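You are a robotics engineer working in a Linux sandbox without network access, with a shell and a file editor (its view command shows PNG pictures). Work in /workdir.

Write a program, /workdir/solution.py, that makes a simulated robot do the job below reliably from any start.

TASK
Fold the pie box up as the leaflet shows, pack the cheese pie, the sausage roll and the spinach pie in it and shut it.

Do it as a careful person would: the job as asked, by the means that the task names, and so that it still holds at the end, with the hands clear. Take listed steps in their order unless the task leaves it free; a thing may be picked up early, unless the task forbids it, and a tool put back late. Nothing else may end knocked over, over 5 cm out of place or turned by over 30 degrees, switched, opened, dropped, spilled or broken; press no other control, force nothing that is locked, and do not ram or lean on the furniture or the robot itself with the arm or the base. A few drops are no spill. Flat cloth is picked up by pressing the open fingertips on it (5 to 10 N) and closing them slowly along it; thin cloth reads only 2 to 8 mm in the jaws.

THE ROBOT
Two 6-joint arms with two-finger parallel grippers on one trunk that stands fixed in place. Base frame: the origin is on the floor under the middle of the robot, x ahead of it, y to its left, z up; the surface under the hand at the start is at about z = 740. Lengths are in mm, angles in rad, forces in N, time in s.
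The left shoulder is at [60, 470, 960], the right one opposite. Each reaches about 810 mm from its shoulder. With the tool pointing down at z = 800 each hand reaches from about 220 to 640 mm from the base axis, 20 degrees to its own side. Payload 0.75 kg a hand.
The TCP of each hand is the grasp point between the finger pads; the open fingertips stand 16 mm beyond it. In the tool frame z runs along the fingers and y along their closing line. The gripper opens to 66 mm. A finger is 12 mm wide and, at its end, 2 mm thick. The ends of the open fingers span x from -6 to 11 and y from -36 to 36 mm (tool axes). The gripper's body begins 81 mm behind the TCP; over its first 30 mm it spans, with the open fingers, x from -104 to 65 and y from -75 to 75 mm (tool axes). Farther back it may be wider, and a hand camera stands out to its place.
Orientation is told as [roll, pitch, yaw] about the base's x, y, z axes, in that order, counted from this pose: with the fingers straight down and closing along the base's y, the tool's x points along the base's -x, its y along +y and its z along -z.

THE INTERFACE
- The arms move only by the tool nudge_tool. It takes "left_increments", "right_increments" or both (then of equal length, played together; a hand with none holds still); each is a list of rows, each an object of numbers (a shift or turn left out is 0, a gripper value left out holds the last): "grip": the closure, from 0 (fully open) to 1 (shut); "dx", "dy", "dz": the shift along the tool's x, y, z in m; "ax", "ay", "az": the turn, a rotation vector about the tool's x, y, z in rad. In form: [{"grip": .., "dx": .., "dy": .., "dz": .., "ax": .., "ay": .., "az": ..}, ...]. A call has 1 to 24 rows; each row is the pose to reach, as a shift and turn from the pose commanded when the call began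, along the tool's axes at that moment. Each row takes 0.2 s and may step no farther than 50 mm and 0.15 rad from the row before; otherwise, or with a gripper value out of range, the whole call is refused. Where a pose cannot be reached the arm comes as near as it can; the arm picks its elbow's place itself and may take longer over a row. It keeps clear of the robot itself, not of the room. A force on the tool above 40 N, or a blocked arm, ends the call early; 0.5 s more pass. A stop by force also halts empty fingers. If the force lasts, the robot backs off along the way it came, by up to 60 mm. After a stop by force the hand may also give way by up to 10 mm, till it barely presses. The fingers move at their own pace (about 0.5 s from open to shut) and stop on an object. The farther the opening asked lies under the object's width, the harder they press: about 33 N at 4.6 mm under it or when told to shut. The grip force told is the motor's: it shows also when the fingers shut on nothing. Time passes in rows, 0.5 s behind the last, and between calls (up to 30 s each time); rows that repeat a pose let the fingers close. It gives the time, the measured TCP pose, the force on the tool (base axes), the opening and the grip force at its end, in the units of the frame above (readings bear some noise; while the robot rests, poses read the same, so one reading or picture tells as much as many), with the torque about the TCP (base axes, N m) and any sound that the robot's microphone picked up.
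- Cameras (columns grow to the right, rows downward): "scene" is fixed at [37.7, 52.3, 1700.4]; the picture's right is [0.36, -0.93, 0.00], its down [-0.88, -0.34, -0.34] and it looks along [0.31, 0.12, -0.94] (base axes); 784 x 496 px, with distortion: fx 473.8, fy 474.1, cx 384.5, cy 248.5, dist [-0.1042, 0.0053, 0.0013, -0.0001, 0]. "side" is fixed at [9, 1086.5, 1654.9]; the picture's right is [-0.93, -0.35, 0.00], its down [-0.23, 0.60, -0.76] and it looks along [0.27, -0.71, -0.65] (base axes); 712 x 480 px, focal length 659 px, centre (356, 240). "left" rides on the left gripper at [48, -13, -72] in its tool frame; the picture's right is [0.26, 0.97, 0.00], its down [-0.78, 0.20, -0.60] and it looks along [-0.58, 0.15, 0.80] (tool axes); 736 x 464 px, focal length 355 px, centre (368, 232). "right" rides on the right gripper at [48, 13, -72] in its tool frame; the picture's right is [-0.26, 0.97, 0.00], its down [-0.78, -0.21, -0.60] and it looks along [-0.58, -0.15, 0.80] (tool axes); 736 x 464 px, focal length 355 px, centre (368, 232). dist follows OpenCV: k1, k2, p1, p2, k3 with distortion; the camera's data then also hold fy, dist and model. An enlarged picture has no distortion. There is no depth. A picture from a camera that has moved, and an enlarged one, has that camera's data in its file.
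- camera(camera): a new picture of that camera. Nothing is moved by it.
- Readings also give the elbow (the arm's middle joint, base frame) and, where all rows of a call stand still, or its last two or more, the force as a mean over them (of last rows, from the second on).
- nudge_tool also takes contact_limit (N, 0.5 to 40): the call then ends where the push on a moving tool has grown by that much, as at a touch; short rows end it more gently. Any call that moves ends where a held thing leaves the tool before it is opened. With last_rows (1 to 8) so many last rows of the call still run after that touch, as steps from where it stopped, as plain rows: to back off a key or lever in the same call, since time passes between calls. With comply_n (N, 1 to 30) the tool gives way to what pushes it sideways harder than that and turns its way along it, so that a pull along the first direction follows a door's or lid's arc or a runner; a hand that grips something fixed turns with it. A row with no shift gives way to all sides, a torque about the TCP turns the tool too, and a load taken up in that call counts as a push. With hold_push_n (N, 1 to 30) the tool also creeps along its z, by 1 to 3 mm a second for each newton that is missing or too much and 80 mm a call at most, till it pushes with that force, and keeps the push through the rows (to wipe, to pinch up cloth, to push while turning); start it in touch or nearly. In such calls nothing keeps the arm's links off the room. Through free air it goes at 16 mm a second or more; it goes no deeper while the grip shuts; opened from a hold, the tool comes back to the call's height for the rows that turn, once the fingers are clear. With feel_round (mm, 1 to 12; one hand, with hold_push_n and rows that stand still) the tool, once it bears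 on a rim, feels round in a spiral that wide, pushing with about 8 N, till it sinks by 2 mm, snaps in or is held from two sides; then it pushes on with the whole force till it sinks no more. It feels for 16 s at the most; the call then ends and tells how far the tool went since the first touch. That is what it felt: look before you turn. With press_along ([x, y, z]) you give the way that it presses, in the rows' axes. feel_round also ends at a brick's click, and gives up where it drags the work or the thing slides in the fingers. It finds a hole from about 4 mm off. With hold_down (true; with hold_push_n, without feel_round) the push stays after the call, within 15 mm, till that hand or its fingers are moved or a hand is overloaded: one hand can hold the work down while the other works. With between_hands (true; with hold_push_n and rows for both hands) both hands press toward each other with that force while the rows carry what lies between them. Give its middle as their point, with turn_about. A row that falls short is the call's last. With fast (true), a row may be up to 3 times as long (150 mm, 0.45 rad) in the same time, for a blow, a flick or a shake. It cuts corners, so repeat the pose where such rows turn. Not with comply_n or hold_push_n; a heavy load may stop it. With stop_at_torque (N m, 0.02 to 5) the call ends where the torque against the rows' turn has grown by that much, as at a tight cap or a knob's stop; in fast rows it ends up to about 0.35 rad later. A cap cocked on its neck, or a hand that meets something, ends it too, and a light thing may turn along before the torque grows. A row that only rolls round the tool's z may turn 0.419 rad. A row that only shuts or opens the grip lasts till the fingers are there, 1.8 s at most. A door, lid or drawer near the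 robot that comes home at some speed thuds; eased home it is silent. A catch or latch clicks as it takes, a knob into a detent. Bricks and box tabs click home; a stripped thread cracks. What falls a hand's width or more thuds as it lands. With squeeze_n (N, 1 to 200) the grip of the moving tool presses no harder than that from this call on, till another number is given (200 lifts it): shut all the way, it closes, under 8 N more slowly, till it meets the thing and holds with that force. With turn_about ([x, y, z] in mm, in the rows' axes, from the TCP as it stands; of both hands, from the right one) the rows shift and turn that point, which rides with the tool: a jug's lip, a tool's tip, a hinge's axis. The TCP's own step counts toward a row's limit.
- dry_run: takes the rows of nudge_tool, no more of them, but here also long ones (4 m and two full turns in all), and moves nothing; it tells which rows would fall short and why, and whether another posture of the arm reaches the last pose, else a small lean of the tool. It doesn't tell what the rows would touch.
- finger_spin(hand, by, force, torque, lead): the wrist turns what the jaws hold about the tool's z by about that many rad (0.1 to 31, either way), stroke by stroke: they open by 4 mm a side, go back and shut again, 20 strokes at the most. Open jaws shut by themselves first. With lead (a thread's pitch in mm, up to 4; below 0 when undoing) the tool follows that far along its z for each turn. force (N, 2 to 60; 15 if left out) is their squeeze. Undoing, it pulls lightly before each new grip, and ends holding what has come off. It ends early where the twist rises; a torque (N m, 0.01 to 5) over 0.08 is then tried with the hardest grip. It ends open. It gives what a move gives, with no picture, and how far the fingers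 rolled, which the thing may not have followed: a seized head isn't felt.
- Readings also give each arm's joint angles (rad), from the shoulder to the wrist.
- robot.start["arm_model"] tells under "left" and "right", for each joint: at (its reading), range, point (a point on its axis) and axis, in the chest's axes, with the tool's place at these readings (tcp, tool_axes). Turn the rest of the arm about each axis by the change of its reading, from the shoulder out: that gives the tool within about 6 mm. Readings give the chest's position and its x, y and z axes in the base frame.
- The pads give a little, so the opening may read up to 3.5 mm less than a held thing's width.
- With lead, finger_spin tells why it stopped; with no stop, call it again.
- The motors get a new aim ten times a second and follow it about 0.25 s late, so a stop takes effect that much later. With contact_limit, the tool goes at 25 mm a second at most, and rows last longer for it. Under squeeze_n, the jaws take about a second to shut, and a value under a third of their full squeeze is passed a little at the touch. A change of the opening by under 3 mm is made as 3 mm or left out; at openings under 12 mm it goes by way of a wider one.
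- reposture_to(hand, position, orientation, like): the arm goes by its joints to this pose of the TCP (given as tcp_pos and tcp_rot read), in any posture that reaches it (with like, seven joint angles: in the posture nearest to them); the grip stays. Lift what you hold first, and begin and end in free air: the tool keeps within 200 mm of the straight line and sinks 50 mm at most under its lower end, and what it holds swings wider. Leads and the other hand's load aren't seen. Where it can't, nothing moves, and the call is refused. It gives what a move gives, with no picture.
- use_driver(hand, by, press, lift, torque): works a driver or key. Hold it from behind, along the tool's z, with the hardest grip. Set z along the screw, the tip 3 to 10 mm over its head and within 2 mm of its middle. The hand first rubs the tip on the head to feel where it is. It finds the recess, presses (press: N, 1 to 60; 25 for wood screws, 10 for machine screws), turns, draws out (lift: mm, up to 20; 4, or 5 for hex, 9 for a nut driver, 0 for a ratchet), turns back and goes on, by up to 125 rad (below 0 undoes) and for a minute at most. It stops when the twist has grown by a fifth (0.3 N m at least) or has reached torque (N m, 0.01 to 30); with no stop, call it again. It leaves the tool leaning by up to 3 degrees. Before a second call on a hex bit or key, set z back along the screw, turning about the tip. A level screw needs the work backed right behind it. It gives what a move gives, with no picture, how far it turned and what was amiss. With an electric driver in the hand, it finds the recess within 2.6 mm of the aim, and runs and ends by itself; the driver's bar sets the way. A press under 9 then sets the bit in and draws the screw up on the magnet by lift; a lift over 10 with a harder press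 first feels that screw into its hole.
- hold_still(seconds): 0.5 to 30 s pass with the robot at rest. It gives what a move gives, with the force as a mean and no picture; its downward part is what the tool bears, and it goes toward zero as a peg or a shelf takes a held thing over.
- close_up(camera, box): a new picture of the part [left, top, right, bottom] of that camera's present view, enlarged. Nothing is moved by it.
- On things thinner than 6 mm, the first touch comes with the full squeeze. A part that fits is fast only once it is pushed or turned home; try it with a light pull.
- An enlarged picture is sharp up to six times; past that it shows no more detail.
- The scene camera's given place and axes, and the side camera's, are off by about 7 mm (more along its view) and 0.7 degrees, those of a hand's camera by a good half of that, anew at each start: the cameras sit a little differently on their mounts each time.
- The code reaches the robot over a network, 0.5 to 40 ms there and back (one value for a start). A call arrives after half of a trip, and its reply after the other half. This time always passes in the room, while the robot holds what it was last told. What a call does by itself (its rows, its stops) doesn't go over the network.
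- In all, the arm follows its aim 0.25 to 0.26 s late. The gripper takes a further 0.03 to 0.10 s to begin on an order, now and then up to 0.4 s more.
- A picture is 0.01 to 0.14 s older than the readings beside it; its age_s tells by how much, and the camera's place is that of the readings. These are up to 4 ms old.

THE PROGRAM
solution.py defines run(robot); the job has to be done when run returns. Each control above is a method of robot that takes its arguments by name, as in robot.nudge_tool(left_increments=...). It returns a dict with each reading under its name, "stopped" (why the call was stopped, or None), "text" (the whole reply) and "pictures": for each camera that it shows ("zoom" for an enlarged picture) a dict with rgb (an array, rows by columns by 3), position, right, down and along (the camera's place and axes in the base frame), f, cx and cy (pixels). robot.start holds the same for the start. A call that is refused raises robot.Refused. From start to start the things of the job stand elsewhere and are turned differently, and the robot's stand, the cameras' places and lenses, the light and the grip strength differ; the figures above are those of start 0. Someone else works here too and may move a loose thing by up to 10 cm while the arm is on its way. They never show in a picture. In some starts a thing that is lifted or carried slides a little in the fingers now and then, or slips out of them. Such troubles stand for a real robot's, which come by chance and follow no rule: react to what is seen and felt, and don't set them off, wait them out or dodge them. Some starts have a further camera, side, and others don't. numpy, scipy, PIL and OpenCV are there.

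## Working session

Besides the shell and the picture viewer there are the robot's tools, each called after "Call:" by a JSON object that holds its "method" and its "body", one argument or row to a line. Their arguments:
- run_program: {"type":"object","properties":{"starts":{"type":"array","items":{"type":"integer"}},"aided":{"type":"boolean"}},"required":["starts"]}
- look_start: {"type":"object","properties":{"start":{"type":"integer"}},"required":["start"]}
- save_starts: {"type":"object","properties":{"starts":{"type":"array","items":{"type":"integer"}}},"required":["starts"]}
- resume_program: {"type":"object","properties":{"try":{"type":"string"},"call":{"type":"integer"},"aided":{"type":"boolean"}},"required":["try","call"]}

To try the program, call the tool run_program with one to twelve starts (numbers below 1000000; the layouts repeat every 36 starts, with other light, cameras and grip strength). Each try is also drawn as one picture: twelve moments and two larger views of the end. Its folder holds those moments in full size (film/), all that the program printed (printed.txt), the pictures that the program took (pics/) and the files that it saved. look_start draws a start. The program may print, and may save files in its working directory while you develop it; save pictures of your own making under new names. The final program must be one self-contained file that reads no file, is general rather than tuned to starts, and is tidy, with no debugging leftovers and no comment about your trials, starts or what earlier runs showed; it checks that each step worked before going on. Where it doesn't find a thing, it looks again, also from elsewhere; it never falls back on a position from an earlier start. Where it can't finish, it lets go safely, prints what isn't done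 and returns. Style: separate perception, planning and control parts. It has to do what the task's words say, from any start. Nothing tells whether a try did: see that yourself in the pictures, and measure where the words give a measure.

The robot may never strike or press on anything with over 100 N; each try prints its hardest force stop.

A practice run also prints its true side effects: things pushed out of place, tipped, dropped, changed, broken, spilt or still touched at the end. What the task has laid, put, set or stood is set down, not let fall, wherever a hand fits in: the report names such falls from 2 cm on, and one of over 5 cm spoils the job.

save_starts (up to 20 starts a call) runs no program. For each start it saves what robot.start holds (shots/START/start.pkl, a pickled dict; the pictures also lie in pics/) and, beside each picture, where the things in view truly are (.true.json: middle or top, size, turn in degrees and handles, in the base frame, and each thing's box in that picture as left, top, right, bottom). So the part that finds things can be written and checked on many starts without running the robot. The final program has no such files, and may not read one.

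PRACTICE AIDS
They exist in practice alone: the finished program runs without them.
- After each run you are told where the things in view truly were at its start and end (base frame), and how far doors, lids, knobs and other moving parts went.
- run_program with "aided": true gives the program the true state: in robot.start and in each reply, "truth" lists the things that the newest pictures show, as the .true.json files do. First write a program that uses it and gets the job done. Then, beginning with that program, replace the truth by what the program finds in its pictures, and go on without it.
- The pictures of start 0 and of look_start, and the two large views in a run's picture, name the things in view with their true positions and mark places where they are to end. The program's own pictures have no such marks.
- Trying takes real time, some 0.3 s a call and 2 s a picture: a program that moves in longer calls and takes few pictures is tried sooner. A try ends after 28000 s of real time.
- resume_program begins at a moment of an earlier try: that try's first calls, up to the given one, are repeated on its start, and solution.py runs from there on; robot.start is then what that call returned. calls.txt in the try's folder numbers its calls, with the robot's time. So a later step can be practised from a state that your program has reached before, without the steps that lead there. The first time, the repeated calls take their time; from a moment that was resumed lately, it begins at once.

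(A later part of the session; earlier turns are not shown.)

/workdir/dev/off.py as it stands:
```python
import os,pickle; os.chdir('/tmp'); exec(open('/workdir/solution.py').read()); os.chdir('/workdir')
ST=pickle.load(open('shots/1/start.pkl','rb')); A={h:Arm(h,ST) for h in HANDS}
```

```bash
cd /workdir && cat dev/x2.py dev/x3.py; for f in e15 e16 e17 e22 e20 e23; do echo "## $f"; cat dev/$f.py; done; cat dev/cal_s1.py; cat mk lg; cat dev/fake.py; cat /tmp/f.sh
```

```text
def tilted(B,s,phi,piv=155):
    p=vec(-s*piv,0,0); R=turn((0,-s*rad(phi),0)); return B@Pose(p-R@p,R)
def carry(m,h,H,*Bs):
    B=truebox(m); P=[]
    for B1 in Bs:
        n=int(max(B.gap(B1)[0],B.gap(B1)[1]*300)/15)+1; P+=[H(B.toward(B1,(i+1)/n)) for i in range(n)]; B=B1
    mv(m,h,*P); HELD[0]=B; sh(m,h,'carry')
def stroke(m,h,s,pts,tag='',k=-1,B=None,**kw):
    """rows of (u,v,z,az,tilt,hd,w): inner finger tip"""
    B=B or truebox(m); pts=[np.r_[p,0][:7] for p in pts]; R=[];G=[]
    def T(p): return ftool(B,s,*p[:6],of=vec(2,k*s*p[6]/2,16))
    for a,b in zip(pts,pts[1:]):
        n=int(max(T(a).gap(T(b))[0]/10,T(a).gap(T(b))[1]/0.09,abs(a[6]-b[6])/12))+1; P=[a+(b-a)*(i+1)/n for i in range(n)]
        qs=m.postures(h,[T(p) for p in P]); check(m,h,qs,b[6]); dense(m,h,qs,[p[6] for p in P]); m.play({h:qs},{h:[1-p[6]/66 for p in P]},**kw); sh(m,h,tag+str([int(x) for x in b]).replace(' ',''),(2,k*s*m.width(h)/2,16))

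def ept(m,ear,a,r,h,off):
    S=Box(Pose(),truestate(m).angles); s=PANELS[ear].outward[0]; sv=1 if 'back' in ear else -1
    return tuple(S.but({ear:a}).frames()[ear]((s*(88.5+r),sv*(58.5+h),1-off))*[s,1,1])
def droop(m):
    W=HELD[0]@PANELS['front'].folded(rad(90)); HELD[0]=W@PANELS['front'].folded(rad(truestate(m).angles['front'])).inverse()
def ears(m,side,dwell=8):
    s=SIDES[side]; h=side; B=truebox(m); e=side+' back ear'; o=(-22,52,-100,30); o2=(-28,50,-100,30)
    if s<0: o=(-10,50,-90,30); o2=(-10,55,-110,30)
    P=[ept(m,e,0,85,60,26)+o,ept(m,e,0,42,35,24)+o,ept(m,e,0,42,34,3)+o,ept(m,e,35,42,33,3)+o,ept(m,e,70,42,32,3)+o,ept(m,e,110,42,32,3)+o2,ept(m,e,148,42,32,3)+o2]
    Q=[(140,-82,85,0,42,-95),(130,-80,28,0,42,-95),(126,-38,28,0,42,-95),(103,-19,28,0,44,-95),(75,-18,28,5,46,-95),(55,-32,30,15,48,-95)]
    if s<0: Q=[q[:3]+(12,38,-90) for q in Q]
    T=ftool(B,s,*P[0][:6],of=vec(2,-s*15,16)); goto(m,h,T,1-30/66); stroke(m,h,s,P,'be')
    m.wait(dwell); sh(m,h,'dwell'); shot(m,'scene',(s*70,30,30),110)
    stroke(m,h,s,[P[-1],(80,8,62)+o2,(125,-15,85,-15 if s>0 else 0,46,-95,0),Q[0]]); expect(m,**{side+' back ear':85})
    stroke(m,h,s,Q,'fe')
    m.wait(dwell); sh(m,h,'dwell'); shot(m,'scene',(s*70,-30,30),110)
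    stroke(m,h,s,[Q[-1],(78,-18,50,5,42,-95),(130,-25,80,0,42,-95)]); expect(m,**{side+' front ear':85})
def dense(m,h,qs,ws):
    sp=space(m,h); g=np.min([Solids(arm_parts(sp.arm,q,w)).gaps(sp.solids).min(0) for q,w in zip(qs,ws)],0)
    o=['%s:%d'%(n,x) for n,x in zip(sp.solids.names,g) if x<16 and any(k in n for k in('wing','lid','other','deck'))]
    mg=min(min(np.minimum(q-sp.arm.comfort(q)[0],sp.arm.comfort(q)[1]-q)) for q in qs)
    if o or mg<0.15: log('    near',*o,'mg %.2f'%mg)

def raise_chain(m,side):
    s=SIDES[side]; h=side; B=truebox(m); pol=lambda r,a:(90.7+r*np.cos(rad(a))+2*np.sin(rad(a)),-25 if s>0 else -25-a/6,r*np.sin(rad(a))-1)
    az=(10,8,0,-12,-22) if s>0 else (0,0,-5,-10,-15)
    hd=90; P=[(250,-25,-18,az[0],62,hd,66),(185,-25,-24,az[0],62,hd,66),pol(85,5)+(az[1],60,hd,66),pol(66,30)+(az[2],54,hd,66),pol(56,60)+(az[3],46,hd,66),pol(54,89)+(az[4],40,hd,66)]
    goto(m,h,ftool(B,s,*P[0][:6],of=vec(2,-33*s,16)),0); stroke(m,h,s,P,'up',k=-1); m.wait(4); expect(m,**{side+' outer':50})
    stroke(m,h,s,[P[-1],P[-2],pol(80,40)+P[-2][3:],pol(150,38)+P[-2][3:],pol(170,45)+P[-2][3:]],'away',k=-1)
def letgo(m,h,d=45):
    mv(m,h,m.meant(h),rest=1,grip=0.55); mv(m,h,m.meant(h)@Pose((0,0,-d))); HELD[0]=None; sh(m,h,'letgo')
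def square(m,lam=31):
    h='left'; S=truestate(m); B=S.pose; e='right back ear'; w=S.angles['back']
    G=S.but({'back':90,e:90}).frames()[e].inverse()@ftool(B,1,88.5,20,32,-90,lam,-90); T=lambda w:S.but({'back':w,e:89}).frames()[e]@G
    goto(m,h,T(w)@Pose((0,0,-50)),0.55); mv(m,h,T(w),step=12); sh(m,h,'at ear'); mv(m,h,T(w),rest=1,grip=1); sh(m,h,'pinch')
    mv(m,h,*[T(x) for x in np.linspace(w,93,7)[1:]],rest=1); sh(m,h,'pull'); expect(m,back=86); mv(m,h,m.meant(h),rest=1,grip=0.6); mv(m,h,m.meant(h)+vec(0,0,60)); sh(m,h,'off')
def roll(m,side,F=20):
    s=SIDES[side]; h=side; B=truebox(m); o=(0,33,-98,50) if s>0 else (-8,25,-107,50)
    P=[(205,-18,75)+o,(160,-18,78)+o,(125,-18,84)+o]
    goto(m,h,ftool(B,s,*P[0][:6],of=vec(2,-s*25,16)),1-50/66); stroke(m,h,s,P,'up'); expect(m,**{side+' outer':85})
    Q=[P[-1],(92,-15,95,-10,33,-95,55),(52,-12,96,-30,33,-90,56),(42,-8,70,-50,30,-90,56),(50,-2,42,-70,26,-90,45),(70,2,25,-82,23,-90,23)]
    if s<0: Q=[P[-1],(92,-15,95,-15,24,-100,55),(52,-12,96,-40,22,-92,56),(42,-8,70,-60,22,-90,56),(50,-2,42,-80,23,-90,45),(70,2,25,-90,22,-90,23)]
    stroke(m,h,s,Q[:4],'over'); shot(m,'scene',(s*90,0,50),130); stroke(m,h,s,Q[3:],'down'); shot(m,'scene',(s*90,0,50),130)
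    lock(m,side)
def lock(m,side):
    s=SIDES[side]; h=side; B=truebox(m); T=ftool(B,s,87,4,27,-90,23,-90); mv(m,h,T,rest=5,grip=1); sh(m,h,'squeeze'); mv(m,h,T,rest=3,grip=1,squeeze_n=6); q=m.arms[h].q.copy(); n=0
    for F in(12,17,22,28):
        bear(m,h,-UP*F,q=q,n=2); n+=m.reply['text'].count('click'); log(F,n,m.force(h))
        if n>=2: break
    expect(m,**{side+' '+k:90 for k in('outer','top','inner')}); m.play({h:[m.arms[h].q.copy()]*3},{h:0.7},squeeze_n=200); sh(m,h,'open')
def holdside(m,side,lam=24,z=32):
    s=SIDES[side]; h=side; G=ftool(Pose(),s,88.3,4,z,-90,lam,-90); H=lambda B:B@G; mv(m,h,H(truebox(m))); mv(m,h,H(truebox(m)),grip=1); sh(m,h,'holdside'); return H

def lidframe(m):
    S=truestate(m); return S.frames()['lid']@Box(Pose(),{'back':90}).frames()['lid'].inverse()
def onlid(m,h,s,pts,**k):
    L=lidframe(m) if LID[0] is None else LID[0]; B=truebox(m); old=HELD[0]; global truebox_override
    stroke(m,h,s,pts,B=L,**k)
LID=[None]
def holdlid(m,side='right',hd=180):
    s=SIDES[side]; h=side; L=lidframe(m); T=ftool(L,s,66,58.5,103,0,66,hd); LID[0]=L
    goto(m,h,T@Pose((0,0,-85)),0.4); mv(m,h,T,step=15); mv(m,h,T,rest=1,grip=1); sh(m,h,'holdlid')
def tuck(m,end=14):
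    h='left'; s=-1; o=(0,15,0); f=lambda w,d,g:(30,58.5-w,179+d)+o+(g,)
    P=[f(-22,75,56),f(-14,38,56),f(20,40,56),f(42,18,58),f(45,-5,58),f(38,-25,50),f(22,-36,27),f(end-1,-36,end)]
    goto(m,h,ftool(LID[0],s,*P[0][:6],of=vec(2,28,16)),1-56/66); onlid(m,h,s,P,tag='tk',k=-1); m.wait(8); sh(m,h,'dwell'); shot(m,'side',(0,50,150),130)
    onlid(m,h,s,[P[-1],f(52,-30,64),f(56,20,64),f(50,50,64)],k=-1); expect(m,tuck=95)
def wing(m,side,hd=180):
    s=SIDES[side]; h=side; o=(0,62,hd); k=1 if hd==180 else -1; f=lambda a,w,g,d=54:(83+a,58.5-w,65+d)+o+(g,)
    P=[f(85,-22,56,65),f(44,-14,56),f(34,25,56),f(10,42,58),f(-15,41,56),f(-32,30,40),f(-37,20,23)]
    goto(m,h,ftool(LID[0],s,*P[0][:6],of=vec(2,k*s*28,16)),1-56/66); onlid(m,h,s,P,tag='wg',k=k); m.wait(8); sh(m,h,'dwell'); shot(m,'side',(0,50,130),130)
    onlid(m,h,s,[P[-1],f(-15,42,56),f(15,44,58),f(60,44,58,70)],k=k); expect(m,**{side+' wing':88})
def holdtuck(m,beta=0,sg=-1):
    h='left'; F=truestate(m).frames()['tuck']; z=vec(np.sin(rad(beta)),-np.cos(rad(beta)),0); y=vec(0,0,sg); R=np.stack([np.cross(y,z),y,z],1); T=F@Pose(vec(-25,236.5+36,1)-R@TIP,R)
    goto(m,h,T@Pose((0,0,-60)),0.4); log(m.arms[h].q); mv(m,h,T,step=15); mv(m,h,T,rest=1,grip=1); sh(m,h,'holdtuck')
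PIES={}
def pies(m):
    for t in m.reply.get('truth',[]):
        if t['name'] in('cheese pie','spinach pie','sausage roll'): PIES[t['name']]=t
    B=truebox(m); return ' '.join('%s%s/%d/%d'%(k[:2],np.round(B.inverse()(t['centre'])).astype(int),(t['yaw']-deg(Box(B).yaw)+90)%180-90,t['tilt']) for k,t in PIES.items() if norm(B.inverse()(t['centre']))<150)
def leaned(B,p,lam,psi):
    R=turn((0,rad(psi),0))@ftool(Pose(),1,0,0,0,-90,lam,-90).R; return B@Pose(vec(*p)-R@TIP,R)
def pack(m,name,at,lam,psi,z,ahead=0):
    h='right'; a=m.arms[h]; pies(m); t=PIES[name]; best=None
    for yaw in([t['yaw']+90,t['yaw']-90] if name!='spinach pie' else range(0,360,30)):
        T=leaned(on_table(*t['centre'][:2],rad(yaw)),(0,-ahead,11),lam-3,psi*0.3); q=a.posture(T)
        if q is not None and (best is None or abs(q[5])<best[0]): best=abs(q[5]),T
    T=best[1]; goto(m,h,T+vec(0,0,70),0); mv(m,h,T+vec(0,0,20),T,step=12,rest=1); mv(m,h,T,rest=7,grip=1,squeeze_n=4); w=m.width(h); log('grip',w,m.reply[h+'_finger_force'])
    mv(m,h,T+vec(0,0,100),step=20); log('lifted',m.width(h),m.force(h),m.reply['stopped'])
    B=truebox(m); f=lambda ku,dv,z,k=1:leaned(B,(at[0]*ku,at[1]+dv,z),lam,psi*k); dv=min(0,8-at[1])
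    goto(m,h,f(.5,dv,100,.5)); mv(m,h,f(.6,dv,60,.8),f(.85,dv*.5,z+10),f(1,0,z),step=12,rest=1); sh(m,h,'placed'); log(pies(m))
    mv(m,h,m.meant(h),rest=3,grip=1-min(66,w+12)/66); log('open',m.width(h),pies(m)); mv(m,h,m.meant(h)@Pose((0,0,-25)),f(.5,dv,100,.5),step=15); log(pies(m))
def shut(m):
    h='left'; S=truestate(m); B=S.pose; R0=ftool(Pose(),-1,0,0,0,0,12,0).R; H=Box(Pose(),S.angles).frames()['lid']((-10,122.7,1))
    def T(th,d,psi,w,off=1):
        a=rad(th); p=H+vec(0,-np.sin(a),np.cos(a))*d+off*vec(0,np.cos(a),np.sin(a)); R=turn((rad(psi),0,0))@R0; return B@Pose(p-R@vec(2,-w/2,16),R)
    P=[(-4,135,-15,66,8),(-4,98,-15,66,8),(15,92,-12,66,1),(35,82,-8,66,1),(52,74,0,62,1),(54,74,0,42,1),(62,74,7,42,1),(70,74,14,42,1),(74,80,10,62,1),(82,92,5,66,1),(92,96,0,66,1)]
    goto(m,h,T(*P[0]),0)
    for a,b in zip(P,P[1:]):
        R=[np.array(a)+(np.array(b)-np.array(a))*t for t in(.25,.5,.75,1,1)]; m.play({h:m.postures(h,[T(*r) for r in R])},{h:[1-r[3]/66 for r in R]}); sh(m,h,'lid%d'%b[0])
    m.wait(10); sh(m,h,'dwell'); mv(m,h,m.meant(h)+vec(0,0,60),step=10); sh(m,h,'off'); m.wait(20); sh(m,h,'later')
## e15
def go(m):
    hold2(m,'right',(115,88),0,32,0,F=22)
    prime(m,'left','left back ear',85,N=9,down=9,co=0.35,stepa=5,top=60,tilt=7); expect(m,left_back_ear=22)
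    unload(m,'right',(0,-20,50)); home(m,'right')
    rollwall(m,'back',top=160,end=on_table(420,200,rad(-108)))
    goto(m,'left',tool(truebox(m),(-155,-85,60),180,7,0),0); m.robot.camera(camera='scene')
    hold2(m,'right',(115,-88),0,32,180,F=22)
    prime(m,'left','left front ear',-85,N=9,down=9,co=0.35,stepa=5,top=60,tilt=7); expect(m,left_front_ear=22)
    unload(m,'right',(0,-20,50)); home(m,'right')
    rollwall(m,'front',top=152,end=on_table(350,200,rad(-105)))
    home(m,'left'); m.robot.camera(camera='scene'); m.wait(1); sh(m,'left')
## e16
def go(m):
    H=holdwall(m,'right',u=35,beta=25); expect(m,front=90); B=on_table(385,150,rad(-102)); carry(m,'left',H,tilted(truebox(m),1,10,140),tilted(B,1,18,140)); ears(m,'right')
    goto(m,'right',ftool(truebox(m),1,275,-25,20,10,60,90),0); carry(m,'left',H,tilted(on_table(370,140,rad(-92)),1,15,140)); raise_chain(m,'right'); home(m,'right')
    B=on_table(368,160,rad(-80)); carry(m,'left',H,tilted(B,1,5,140),B); expect(m,B); mv(m,'left',m.meant('left'),rest=1,grip=0.7); HELD[0]=None; m.robot.camera(camera='scene'); m.wait(0.5)
    mv(m,'left',H(truebox(m))); mv(m,'left',H(truebox(m)),grip=1); square(m); roll(m,'right'); m.robot.camera(camera='scene'); m.wait(1); sh(m,'right')
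## e17
def go(m):
    letgo(m,'left'); square(m); holdwall(m,'right',u=35,beta=22); expect(m,front=90); roll(m,'right'); m.robot.camera(camera='scene'); m.wait(1); sh(m,'right')
## e22
def go(m):
    lock(m,'right'); letgo(m,'left'); H=holdside(m,'right'); B=on_table(395,150,rad(-83)); carry(m,'right',H,B); expect(m,B); HELD[0]=None; home(m,'left'); m.robot.camera(camera='scene'); m.wait(.5)
    ears(m,'left'); goto(m,'left',ftool(truebox(m),-1,275,-25,80,0,45,90),0); B=truebox(m); carry(m,'right',H,tilted(B,-1,13,91)); raise_chain(m,'left'); B=on_table(405,150,rad(-72)); carry(m,'right',H,tilted(B,-1,4,91),B); expect(m,B); HELD[0]=None
    roll(m,'left'); letgo(m,'right',70); home(m,'right'); log('PACK'); MUTE.update('LFE RFE LBE RBE LO RO LT RT LI RI FW'.split())
    H=holdside(m,'left',16,45); B=on_table(330,100,rad(-3)); carry(m,'left',H,on_table(370,135,rad(-35)),B); expect(m,B); letgo(m,'left',70); home(m,'left'); m.robot.camera(camera='scene'); m.wait(.5); part2(m)
def part2(m):
    pack(m,'cheese pie',(-28,21),20,7,54,push=-50); pack(m,'spinach pie',(28,24),20,-7,54,push=50); pack(m,'sausage roll',(1,-15),12,0,33,ahead=9); home(m,'right'); m.robot.camera(camera='scene'); m.wait(.5); log(pies(m)); shot(m,'scene',(0,0,20),90)
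## e20
MUTE|=set('LFE RFE LBE RBE LO RO LT RT LI RI FW'.split())
def go(m):
    B=truebox(m); goto(m,'right',ftool(B,1,88,-25,110,-90,24,-90),0.6); H=holdside(m,'right'); B=on_table(385,150,rad(-88)); carry(m,'right',H,B); expect(m,B); letgo(m,'right',70); m.robot.camera(camera='scene'); m.wait(.5)
    holdlid(m); tuck(m); wing(m,'left'); holdtuck(m); letgo(m,'right',80); wing(m,'right'); letgo(m,'left',70); home(m,'right'); m.robot.camera(camera='scene'); m.wait(1); sh(m,'right')
## e23
MUTE.update('LFE RFE LBE RBE LO RO LT RT LI RI FW'.split())
def go(m):
    pack(m,'cheese pie',(-50,22),27,20,19); pack(m,'spinach pie',(52,26),27,-20,19); pack(m,'sausage roll',(1,-5),14,0,19,ahead=9); home(m,'right'); m.robot.camera(camera='scene'); m.wait(.5); log(pies(m)); shot(m,'scene',(0,0,20),90)
    goto(m,'left',ftool(truebox(m),-1,88,-20,110,-90,16,-90),0.6); H=holdside(m,'left',16,45); B=on_table(385,150,rad(-86)); carry(m,'left',H,on_table(370,135,rad(-35)),B); expect(m,B); letgo(m,'left',70); m.robot.camera(camera='scene'); m.wait(.5); log(pies(m)); log('LID')
    holdlid(m); tuck(m); wing(m,'left'); holdtuck(m); letgo(m,'right',80); wing(m,'right'); letgo(m,'left',70); home(m,'right'); m.robot.camera(camera='scene'); m.wait(.5); log('SHUT'); shut(m); home(m,'left'); m.robot.camera(camera='scene'); m.wait(1); sh(m,'left'); shot(m,'side',(0,0,40),110)
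CAL= {'left': ([-0.0008984188244494128, -0.0029275674672042933, -0.0011671275703899983, 0.01661738120640069, -0.007228556201544283, -0.047137289218642076], [[-1.9053296605190666, 1.7479490195496998, 4.608005308170264], [-0.0020783669621252565, -0.004839055036766173, -0.0005308036087832593]], [[0.5500506517597401, -0.4808461856404733, -2.2771030097990206], [3.2681545478253255e-06, -0.0013210633015103635, 0.0009030844382473484]]), 'right': ([0.0028097466041002365, -0.009289756692966946, 0.005222824371300727, -0.004584527820834081, -0.035471026648310706, 0.03725728403974149], [[-1.648268549484579, -2.2823016158221874, 6.261026284145316], [0.0036797144833874526, 0.0028347583954564256, 0.004653324798507259]], [[-9.310118017577274, -0.10196196365774313, -0.12437579198558524], [0.002002768066824969, 0.0014832992651233738, 0.0028249905918838313]])}
#!/bin/bash
cat src/a_geo.py src/b_box.py src/c_arm.py src/d_space.py src/e_motion.py dev/x0.py "$@" > solution.py; python3 -m py_compile solution.py
#!/bin/bash
d=$(ls -d runs/[0-9]* | tail -1); echo $d; cut -c1-${W:-230} $d/log.txt | tail -${1:-60}
python3 dev/mont.py $((10#${d:5:3})) ${2:-3} ${3:-520} 0.75 ${4:-0:} | cut -c1-10 >/dev/null
# kinematic stand-in for the robot: python3 dev/fake.py [x y yaw key=angle ...]
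import sys
exec(open('dev/off.py').read())
class Fake:
    class Refused(Exception): pass
    def __init__(s,st,box):
        s.st=st; s.A={h:Arm(h,st) for h in HANDS}; s.q={h:s.A[h].home.copy() for h in HANDS}; s.w={h:66 for h in HANDS}; s.t=0; s.F={h:np.zeros(3) for h in HANDS}; s.box=box
        [setattr(a,'comfort',lambda q,a=a:a.limits.T) for a in s.A.values()]; s.cmd={h:s.A[h].nominal(s.q[h]-s.A[h].lag(s.q[h],0)) for h in HANDS}; s.start={**st,**s.rep()}; s.start['pictures']=st['pictures']
    def rep(s,text=''):
        r={'time_s':s.t,'stopped':None,'text':text,'pictures':{k:s.st['pictures']['scene'] for k in('scene','side','zoom','left','right')}}
        for h in HANDS: r.update({h+'_joint angles':np.insert(s.q[h],2,0).tolist(),h+'_tcp_pos':s.A[h].nominal(s.q[h]).p,h+'_width':s.w[h],h+'_contact_force':s.F[h],h+'_finger_force':0})
        r['truth']=[{'name':'pie box','centre':s.box.pose.p,'yaw':deg(s.box.yaw),'tilt':0}]+[{'name':'pie box '+k,'now':s.box.angles[v]} for k,v in TN.items()]
        r['truth']+=[{'name':n,'centre':c,'yaw':54,'tilt':0} for n,c in(('cheese pie',(526,-306,754)),('sausage roll',(455,-255,755)),('spinach pie',(383,-203,754)))]
        return r
    def to(s,h,P):
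        q=s.A[h].solve(P,s.q[h],slack=.02)
        if q is None: return h+' hand out of reach'
        q=q+s.A[h].lag(q,0); s.cmd[h]=P
        A=s.A[h]; tip=min((vec(2,y*s.w[h]/2,16) for y in(-1,1)),key=lambda t:A.nominal(q)(t)[2]); p=A.nominal(q)(tip); s.F[h]=np.zeros(3)
        if p[2]<TABLE+1:
            an=A.nominal(s.q[h])(tip); an[2]=TABLE+1; C=np.stack([A.nominal(A.loaded(q,e,tip))(tip)-p for e in np.eye(3)],1)
            for _ in range(60):
                F=np.linalg.solve(C,an-p)
                if norm(F[:2])<=1.3*F[2]: break
                an[:2]-=0.7*unit(F[:2])
            q=A.loaded(q,F,tip); s.F[h]=F
        s.q[h]=q; return ''
    def nudge_tool(s,hold_push_n=None,**k):
        t=''
        for h in HANDS:
            c=s.cmd[h]
            for r in k.get(h+'_increments',[]):
                t+=s.to(h,c@Pose([1000*r[x] for x in('dx','dy','dz')],turn([r[x] for x in('ax','ay','az')]))); s.w[h]=66*(1-r['grip']) if 'grip' in r else s.w[h]
            if hold_push_n and h+'_increments' in k:
                P=s.A[h].nominal(s.q[h]); z=min(P((2,y*s.w[h]/2,16))[2] for y in(-1,1))
                if z<TABLE+22: s.to(h,s.cmd[h]+vec(0,0,TABLE+2-z))
        s.t+=0.5+0.2*len(k.get('left_increments') or k['right_increments']); return s.rep(t)
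    def reposture_to(s,hand,position,orientation,like=None): s.t+=.7; s.q[hand]=np.array(like)[JOINTS]; return s.rep(s.to(hand,Pose(position,Rotation.from_euler('xyz',orientation).as_matrix()@FINGERS_DOWN)))
    def hold_still(s,seconds): s.t+=seconds; return s.rep()
    def camera(s,**k): return s.rep()
    close_up=camera
a=sys.argv[1:] or ['371','172','-96']
F=Fake(ST,Box(on_table(float(a[0]),float(a[1]),rad(float(a[2]))),{x.split('=')[0].replace('_',' '):float(x.split('=')[1]) for x in a[3:]}))
load_cal=lambda m,c:None
def expect(m,pose=None,**ang): F.box=Box(pose or F.box.pose,{**F.box.angles,**{k.replace('_',' '):v for k,v in ang.items()}}); m.reply['truth']=F.rep()['truth']
_out=[]
log=lambda *a:_out.append(' '.join(str(x) for x in a))
run(F); print('\n'.join(l[:200] for l in _out[-int(os.environ.get('N',3)):]))
#!/bin/bash
N=${N:-70} python3 dev/fake.py "$@" front=89 back=86 right_back_ear=89 right_front_ear=89 right_outer=90 right_top=90 right_inner=90 left_back_ear=89 left_front_ear=89 left_outer=90 left_top=90 left_inner=90 $X | sed -e 's/ lag.*BW=86//' | cut -c1-140
```

```bash
cd /workdir && sed -i "s/(-50,22),27,20,19)/(-50,22),22,18,19)/; s/(52,26),27,-20,19)/(52,26),22,-18,19)/" dev/e23.py && ./mk dev/cal_s1.py dev/x1.py dev/x2.py dev/x3.py dev/e23.py && /tmp/f.sh 329 103 -3 | head -30
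```

```text
tk[30,13,174,0,15,0,58] t104 l tip[-30 23 170] 
    near lid:10 mg 0.76
tk[30,20,154,0,15,0,50] t105 l tip[-31 29 149] tuck/rail:-3 
    near lid:3 left wing:14 mg 0.74
tk[30,36,143,0,15,0,27] t106 l tip[-32 45 137] lid/-finger:2 tuck/rail:-12 
    near lid:0 left wing:14 mg 0.73
tk[30,45,143,0,15,0,14] t107 l tip[-30 57 140] lid/-finger:2 tuck/rail:-9 
dwell t115 l tip[-30 64 139] lid/-finger:2 tuck/rail:-9 
    near lid:2 left wing:14 mg 0.74
[30,6,149,0,15,0,64] t116 l tip[-29 15 156] tuck/rail:2 
    near lid:8 mg 0.78
[30,2,199,0,15,0,64] t118 l tip[-28 17 209] 
[30,8,229,0,15,0,64] t119 l tip[-31 27 236] 
    near left wing:1 mg 0.58
wg[127,72,119,0,62,180,56] t128 l tip[-126 77 112] TK=95 left_wing/-finger:0 
    near left wing:-4 mg 0.60
wg[117,33,119,0,62,180,56] t130 l tip[-116 40 123] TK=95 
    near lid:14 left wing:14 mg 0.66
wg[93,16,119,0,62,180,58] t131 l tip[-92 23 124] TK=95 
    near lid:13 left wing:11 mg 0.67
wg[68,17,119,0,62,180,56] t132 l tip[-67 27 119] TK=95 
    near lid:8 left wing:0 mg 0.67
wg[51,28,119,0,62,180,40] t133 l tip[-50 38 118] TK=95 left_wing/rail:-3 
    near lid:1 left wing:-4 mg 0.67
wg[46,38,119,0,62,180,23] t134 l tip[-45 48 117] TK=95 lid/+finger:2 left_wing/rail:-7 
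dwell t142 l tip[-45 59 116] TK=95 lid/+finger:2 left_wing/rail:-7 
    near lid:5 left wing:1 mg 0.68
[68,16,119,0,62,180,56] t143 l tip[-70 24 124] TK=95 
    near lid:12 left wing:12 mg 0.65
[98,14,119,0,62,180,58] t144 l tip[-99 21 124] TK=95 
```

View /workdir/pics/leaflet.png

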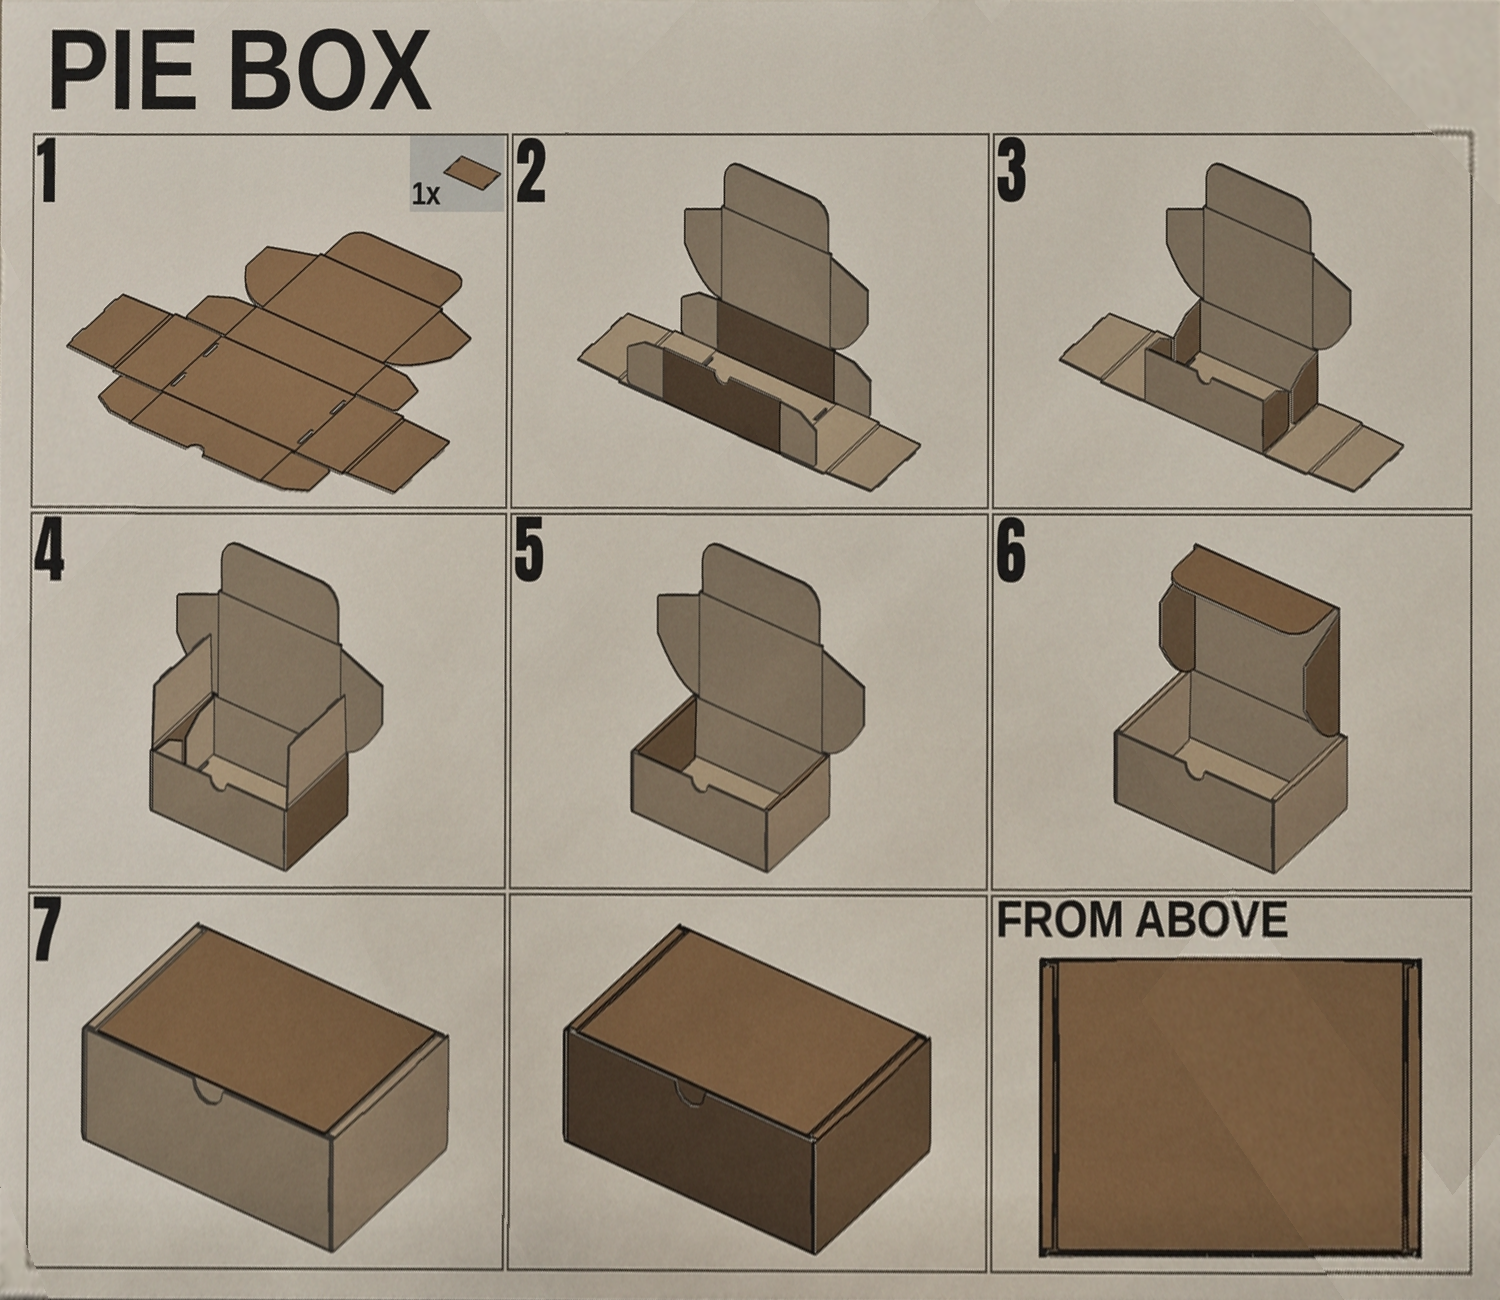

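View /workdir/start0/pics/000_scene.png

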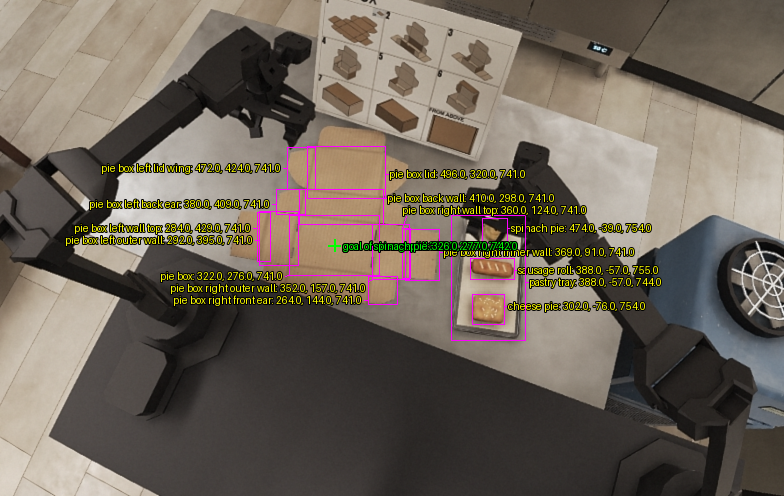

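Call:
{"method": "resume_program", "body": {
  "try": "runs/058_start1",
  "call": 276,
  "aided": true
}}

```text
start 1: the program ran to its end; ended at 786 s after 115 calls; force stops 0; side effects: none; picture: runs/059_start1/film.png
truly, at the start (base frame, mm): pie box middle [371.0, 172.0, 741.0], turned -96.0 degrees; cheese pie middle [526.0, -306.0, 754.0], turned 54.0 degrees; pie box inside top [375.0, 171.0, 742.0], turned -96.0 degrees; sausage roll middle [455.0, -255.0, 755.0], turned 54.0 degrees; spinach pie middle [383.0, -203.0, 754.0], turned 54.0 degrees; pastry tray middle [455.0, -255.0, 744.0], turned 54.0 degrees; pie box front wall middle [281.0, 181.0, 741.0], turned to 0.0 degrees (shut 90.0, open 0.0); pie box right front ear middle [271.0, 67.0, 741.0], turned to -0.0 degrees (shut 90.0, open 0.0); pie box right outer wall middle [359.0, 49.0, 741.0], turned to -0.0 degrees (shut 90.0, open 0.0); pie box right wall top middle [356.0, 15.0, 741.0], turned to 0.0 degrees (shut 90.0, open 0.0); pie box back wall middle [461.0, 163.0, 741.0], turned to -0.0 degrees (shut 90.0, open 0.0); pie box right back ear middle [448.0, 49.0, 741.0], turned to 0.0 degrees (shut 90.0, open 0.0); pie box right inner wall middle [352.0, -18.0, 741.0], turned to 0.0 degrees (shut 90.0, open 0.0); pie box left front ear middle [294.0, 294.0, 741.0], turned to -0.0 degrees (shut 90.0, open 0.0); pie box left outer wall middle [383.0, 294.0, 741.0], turned to -0.0 degrees (shut 90.0, open 0.0); pie box left back ear middle [471.0, 277.0, 741.0], turned to 0.0 degrees (shut 90.0, open 0.0)
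truly, at the end (base frame, mm): pie box middle [345.0, 147.0, 741.0], turned -80.0 degrees; cheese pie middle [359.0, 201.0, 752.0], turned -174.0 degrees; pie box inside top [349.0, 148.0, 742.0], turned -80.0 degrees; sausage roll middle [350.0, 148.0, 753.0], turned -170.0 degrees; spinach pie middle [379.0, 101.0, 752.0], turned -136.0 degrees; pie box left wall top middle [330.0, 235.0, 805.0], turned to 88.1 degrees (shut 90.0, open 0.0); pie box left lid wing middle [325.0, 227.0, 796.0], turned to 90.7 degrees (shut 90.0, open 0.0); pie box left outer wall middle [330.0, 237.0, 773.0], turned to 89.6 degrees (shut 90.0, open 0.0); pie box left back ear middle [361.0, 240.0, 771.0], turned to 89.5 degrees (shut 90.0, open 0.0); dehumidifier fan middle [530.0, -690.0, 910.0], turned to -0.0 degrees (shut 0.0, open 360.0); pie box left inner wall middle [331.0, 232.0, 774.0], turned to 91.3 degrees (shut 90.0, open 0.0); pie box left front ear middle [298.0, 229.0, 772.0], turned to 89.5 degrees (shut 90.0, open 0.0); pie box lid middle [347.0, 147.0, 819.0], turned to 74.3 degrees (shut 90.0, open 0.0); pastry tray middle [455.0, -255.0, 744.0], turned 54.0 degrees; pie box tuck flap middle [290.0, 138.0, 805.0], turned to 101.4 degrees (shut 90.0, open 0.0); pie box back wall middle [402.0, 157.0, 773.0], turned to 91.2 degrees (shut 90.0, open 0.0)
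truly, parts that move: pie box front wall turns from 90 (shut) to 0 (open) degrees: 0 at the start, 0 to 90 on the way, 89.3 at the end; pie box right front ear turns from 90 (shut) to 0 (open) degrees: -0 at the start, -0 to -0 on the way, -0 at the end; pie box right outer wall turns from 90 (shut) to 0 (open) degrees: -0 at the start, -0 to 90.4 on the way, 89.6 at the end; pie box right wall top turns from 90 (shut) to 0 (open) degrees: 0 at the start, 0 to 100.3 on the way, 86.9 at the end; pie box back wall turns from 90 (shut) to 0 (open) degrees: -0 at the start, -0 to 91.2 on the way, 91.2 at the end; pie box right back ear turns from 90 (shut) to 0 (open) degrees: 0 at the start, 0 to 0 on the way, 0 at the end; pie box right inner wall turns from 90 (shut) to 0 (open) degrees: 0 at the start, 0 to 108.3 on the way, 92.5 at the end; pie box left front ear turns from 90 (shut) to 0 (open) degrees: -0 at the start, -0 to 89.6 on the way, 89.5 at the end
```

```bash
cd /workdir && W=200 ./lg 100 3 520
```

```text
runs/059_start1
grip 45.9 5.1
lifted 45.9 [ 0.2 -0.4 -3.5] None
placed t536 r tip[-50 19 18] lag[0 -3 -1] F[-5 -8 2] box(329,103,0,-3) BW=89 front/rail:3 left_top/-finger:2 left_inner/-finger:1 
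ch[-47  20  19]/89/17
open 57.7 ch[-48  21  12]/89/0
ch[-48  21  12]/89/0
grip 44.0 0.6
lifted 42.5 [-0.5  0.3 -2.9] None
placed t559 r tip[50 24 18] lag[-2 -2 -1] F[-5 -10 1] box(328,103,0,-3) BW=89 right_outer/+finger:5 right_top/+finger:2 right_inner/+finger:2 
ch[-48  21  12]/89/0 sp[50 24 18]/-58/18
open 55.5 ch[-50  19  12]/89/0 sp[50 24 12]/-56/0
ch[-50  19  12]/89/0 sp[50 24 12]/-57/0
grip 27.0 5.7
lifted 27.0 [-0.6 -0.3 -2.2] None
placed t584 r tip[-0 -5 19] lag[-1 -0 0] F[0 1 0] box(331,103,0,-3) BW=89 
ch[-50  19  12]/89/0 sa[ 1  2 25]/-90/2 sp[50 24 12]/-57/0
open 39.2 ch[-50  20  12]/88/0 sa[ 1  2 13]/-90/0 sp[50 24 12]/-57/0
ch[-51  19  12]/88/0 sa[ 1  2 13]/-90/0 sp[50 24 12]/-57/0
ch[-51  19  12]/88/0 sa[ 1  2 13]/-90/0 sp[50 24 12]/-57/0
holdside t600 l tip[-88 3 46] lag[1 -1 1] F[1 -2 6] box(331,103,0,-3) BW=89 left_front_ear/-finger:1 left_back_ear/-finger:0 left_outer/-finger:0 left_top/-finger:1 left_inner/+finger:0 
carry t607 l tip[-88 2 46] lag[-0 -3 1] F[-1 -2 -0] box(385,150,0,-85) BW=89 left_front_ear/-finger:1 left_back_ear/-finger:1 left_outer/-finger:0 left_top/-finger:2 left_inner/+finger:0 
letgo t609 l tip[-93 -15 110] lag[-4 -2 -3] F[-1 -1 -3] box(385,150,0,-85) BW=89 
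ch[-50  20  12]/87/0 sa[ 0  2 13]/89/0 sp[49 23 12]/-57/0
LID
holdlid t620 r tip[66 59 100] lag[0 -1 -3] F[4 -6 1] box(385,150,0,-85) BW=89 lid/-finger:0 right_wing/-knuckle:-1 
tk[30,72,217,0,15,0,56] t632 l tip[-27 75 220] lag[2 0 3] F[4 6 1] box(385,151,0,-85) BW=89 tuck/+finger:1 
tk[30,38,219,0,15,0,56] t633 l tip[-29 51 219] lag[-3 5 0] F[3 7 0] box(381,151,0,-83) BW=90 TK=10 tuck/+finger:0 
tk[30,16,197,0,15,0,58] t635 l tip[-29 29 207] lag[-2 6 10] F[1 5 5] box(382,151,0,-82) BW=90 LID=4 TK=29 tuck/+finger:0 
tk[30,13,174,0,15,0,58] t636 l tip[-29 24 179] lag[-0 4 5] F[0 2 5] box(382,150,0,-82) BW=90 TK=91 tuck/+finger:0 
tk[30,20,154,0,15,0,50] t638 l tip[-27 29 157] lag[1 2 2] F[1 1 4] box(382,151,0,-83) BW=90 TK=130 tuck/+finger:0 
    near lid:10 mg 0.76
tk[30,36,143,0,15,0,27] t638 l tip[-25 35 145] lag[2 -1 2] F[1 0 3] box(386,153,0,-86) BW=90 TK=147 lid/-finger:2 tuck/+finger:0 
    near lid:0 left wing:15 mg 0.76
tk[30,45,143,0,15,0,14] t640 l tip[-26 48 144] lag[2 -1 0] F[-3 -5 1] box(383,152,0,-85) BW=90 TK=164 lid/-finger:2 tuck/+finger:0 
dwell t648 l tip[-26 55 143] lag[1 -0 0] F[-0 -3 1] box(384,153,0,-85) BW=89 TK=162 lid/-finger:0 tuck/+finger:0 
    near lid:2 mg 0.76
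[30,6,149,0,15,0,64] t650 l tip[-27 11 151] lag[-0 2 1] F[3 4 0] box(384,153,0,-85) BW=89 TK=122 tuck/+finger:0 
    near lid:9 mg 0.78
[30,2,199,0,15,0,64] t652 l tip[-29 5 198] lag[-2 -1 -1] F[-1 0 -3] box(384,153,0,-85) BW=89 TK=95 
[30,8,229,0,15,0,64] t653 l tip[-27 9 228] lag[-0 -3 -1] F[1 -1 -2] box(384,153,0,-85) BW=89 TK=95 
    near left wing:1 mg 0.63
wg[127,72,119,0,62,180,56] t662 l tip[-123 74 119] lag[1 -0 -0] F[-1 2 2] box(384,153,0,-85) BW=89 TK=95 left_wing/-finger:1 
    near left wing:-4 mg 0.63
wg[117,33,119,0,62,180,56] t664 l tip[-117 47 118] lag[-2 2 -2] F[-1 6 -4] box(381,150,0,-82) BW=89 LW=25 TK=95 left_wing/-finger:-1 
    near left wing:-2 mg 0.61
wg[93,16,119,0,62,180,58] t666 l tip[-96 31 119] lag[-4 3 0] F[-1 4 -2] box(380,149,0,-82) BW=89 LW=70 TK=95 left_wing/-finger:0 
    near left wing:-4 mg 0.62
wg[68,17,119,0,62,180,56] t667 l tip[-69 21 119] lag[-2 -1 -1] F[-2 -4 2] box(383,151,0,-84) BW=89 LW=112 TK=95 left_wing/-finger:0 
    near lid:11 left wing:0 mg 0.64
wg[51,28,119,0,62,180,40] t668 l tip[-51 32 118] lag[-2 1 -2] F[-2 -3 1] box(384,151,0,-84) BW=89 LW=141 TK=95 left_wing/-finger:0 
    near lid:3 left wing:0 mg 0.66
wg[46,38,119,0,62,180,23] t668 l tip[-47 40 118] lag[-3 0 -1] F[-3 -4 1] box(385,152,0,-85) BW=89 LW=152 TK=95 lid/+knuckle:1 left_wing/-finger:0 
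dwell t677 l tip[-46 52 118] lag[-2 1 -1] F[-2 -3 0] box(385,152,0,-85) BW=89 LW=153 TK=95 lid/+knuckle:2 left_wing/-finger:0 
    near lid:5 left wing:5 mg 0.63
[68,16,119,0,62,180,56] t678 l tip[-64 17 119] lag[2 -0 -1] F[2 3 -2] box(385,152,0,-85) LW=115 TK=95 left_wing/-finger:0 
    near lid:12 left wing:5 mg 0.61
[98,14,119,0,62,180,58] t680 l tip[-95 16 119] lag[1 -0 -0] F[1 4 -3] box(385,152,0,-85) BW=89 LW=90 
[143,14,135,0,62,180,58] t681 l tip[-141 15 135] lag[0 -1 -0] F[0 3 -2] box(385,152,0,-85) BW=89 LW=90 TK=95 
[ 1.3  0.6  2.2 -1.7  1.6  1.2]
holdtuck t693 l tip[-25 25 177] lag[-0 -0 0] F[-4 -2 1] box(385,152,0,-85) BW=89 LW=90 TK=94 tuck/+finger:0 
letgo t695 r tip[146 61 135] lag[5 3 -1] F[-4 6 -2] box(386,152,0,-85) BW=89 LW=90 TK=94 
    near right wing:1 mg 0.17
wg[127,72,119,0,62,180,56] t698 r tip[128 73 119] lag[-1 0 0] F[4 -7 2] box(386,152,0,-85) BW=89 LW=90 TK=94 right_wing/+finger:1 
    near right wing:-3 mg 0.20
wg[117,33,119,0,62,180,56] t700 r tip[120 45 120] lag[3 5 1] F[-4 8 -3] box(383,151,0,-86) BW=89 LW=90 RW=30 TK=96 right_wing/+finger:0 
    near right wing:2 mg 0.28
wg[93,16,119,0,62,180,58] t701 r tip[97 23 120] lag[3 3 1] F[1 1 -1] box(382,151,0,-85) BW=89 LW=90 RW=75 TK=96 right_wing/+finger:0 
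    near lid:14 right wing:-7 mg 0.23
wg[68,17,119,0,62,180,56] t702 r tip[70 23 118] lag[1 1 -1] F[5 -6 1] box(382,151,0,-85) BW=89 LW=90 RW=113 TK=96 right_wing/+finger:0 
    near lid:7 right wing:0 mg 0.18
wg[51,28,119,0,62,180,40] t703 r tip[54 31 119] lag[2 0 -0] F[6 -7 1] box(382,151,0,-85) BW=89 LW=90 RW=137 TK=96 right_wing/+finger:0 
    near lid:0 right wing:0 mg 0.16
wg[46,38,119,0,62,180,23] t704 r tip[49 40 118] lag[1 0 -1] F[5 -5 1] box(383,152,0,-85) BW=89 LW=90 RW=153 TK=96 lid/-knuckle:2 right_wing/+finger:1 
dwell t713 r tip[47 53 119] lag[-0 0 -1] F[3 -3 1] box(383,151,0,-85) BW=89 LW=90 RW=155 TK=96 lid/-knuckle:0 right_wing/+finger:1 
    near lid:5 right wing:6 mg 0.18
[68,16,119,0,62,180,56] t714 r tip[69 20 120] lag[-1 0 0] F[-5 6 -2] box(383,151,0,-85) BW=89 LW=90 RW=113 TK=96 right_wing/+finger:0 
    near lid:12 right wing:7 mg 0.25
[98,14,119,0,62,180,58] t716 r tip[99 17 121] lag[0 0 1] F[-4 6 -3] box(383,151,0,-85) BW=89 LW=90 RW=91 TK=96 
[143,14,135,0,62,180,58] t717 r tip[144 19 134] lag[0 1 -1] F[-3 6 -1] box(383,151,0,-85) BW=89 LW=90 RW=91 TK=97 
letgo t720 l tip[-25 -42 172] lag[1 1 1] F[2 1 1] box(383,151,0,-85) LW=90 RW=91 TK=95 
SHUT
lid-4 t734 l tip[-12 44 172] lag[-2 2 1] F[1 1 2] box(383,151,0,-85) BW=89 LW=90 RW=91 TK=95 tuck/+finger:2 
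lid15 t736 l tip[-11 7 163] lag[-1 3 2] F[4 5 -0] box(383,151,0,-85) BW=91 LID=10 LW=90 RW=91 TK=95 lid/-finger:0 
lid35 t738 l tip[-11 -16 141] lag[-1 4 3] F[4 4 1] box(383,151,0,-85) BW=91 LID=29 LW=90 RW=91 TK=94 lid/-finger:0 
lid52 t739 l tip[-9 -19 115] lag[1 3 4] F[2 3 2] box(375,150,0,-85) BW=91 LID=41 LW=90 RW=91 TK=98 lid/-finger:0 tuck/+finger:0 
lid54 t741 l tip[-9 -6 110] lag[1 -1 1] F[-3 -3 2] box(367,150,0,-83) BW=91 LID=42 LW=90 RW=91 TK=130 lid/-finger:0 tuck/+finger:0 
lid62 t742 l tip[-10 -8 102] lag[0 2 4] F[3 3 1] box(367,150,0,-83) BW=91 LID=47 LW=90 RW=91 TK=133 lid/-finger:0 tuck/+finger:0 
lid70 t744 l tip[-10 -13 90] lag[1 1 4] F[2 3 1] box(367,150,0,-83) BW=91 LID=58 LW=90 RW=91 TK=134 lid/-finger:0 tuck/+finger:0 
lid74 t745 l tip[-11 -20 86] lag[1 3 3] F[2 4 1] box(359,148,0,-83) BW=91 LID=59 LW=90 RW=91 TK=110 lid/-finger:0 tuck/+finger:0 
lid82 t747 l tip[-13 -27 78] lag[0 1 2] F[0 0 3] box(347,147,0,-80) BW=91 LID=73 LW=90 RW=91 TK=102 lid/-finger:0 tuck/+finger:3 
lid92 t748 l tip[-13 -29 65] lag[1 2 2] F[-2 -2 3] box(345,147,0,-80) BW=91 LID=89 LW=90 RW=91 TK=94 front/+finger:0 lid/-finger:0 tuck/+finger:3 
dwell t759 l tip[-13 -29 65] lag[1 2 2] F[-3 -2 2] box(345,147,0,-80) BW=91 LID=90 LW=90 RW=91 TK=93 front/+finger:0 lid/-finger:0 tuck/+finger:2 
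off t761 l tip[-15 -30 122] lag[-2 1 -1] F[-0 0 -2] box(345,147,0,-80) BW=91 LID=74 LW=90 RW=91 TK=101 
later t781 l tip[-12 -29 126] lag[1 1 3] F[0 1 -0] box(345,147,0,-80) BW=91 LID=74 LW=90 RW=91 TK=101 
 t786 l tip[-297 36 274] lag[1 0 0] F[1 3 2] box(345,147,0,-80) BW=91 LID=74 LW=90 RW=91 TK=101 
```

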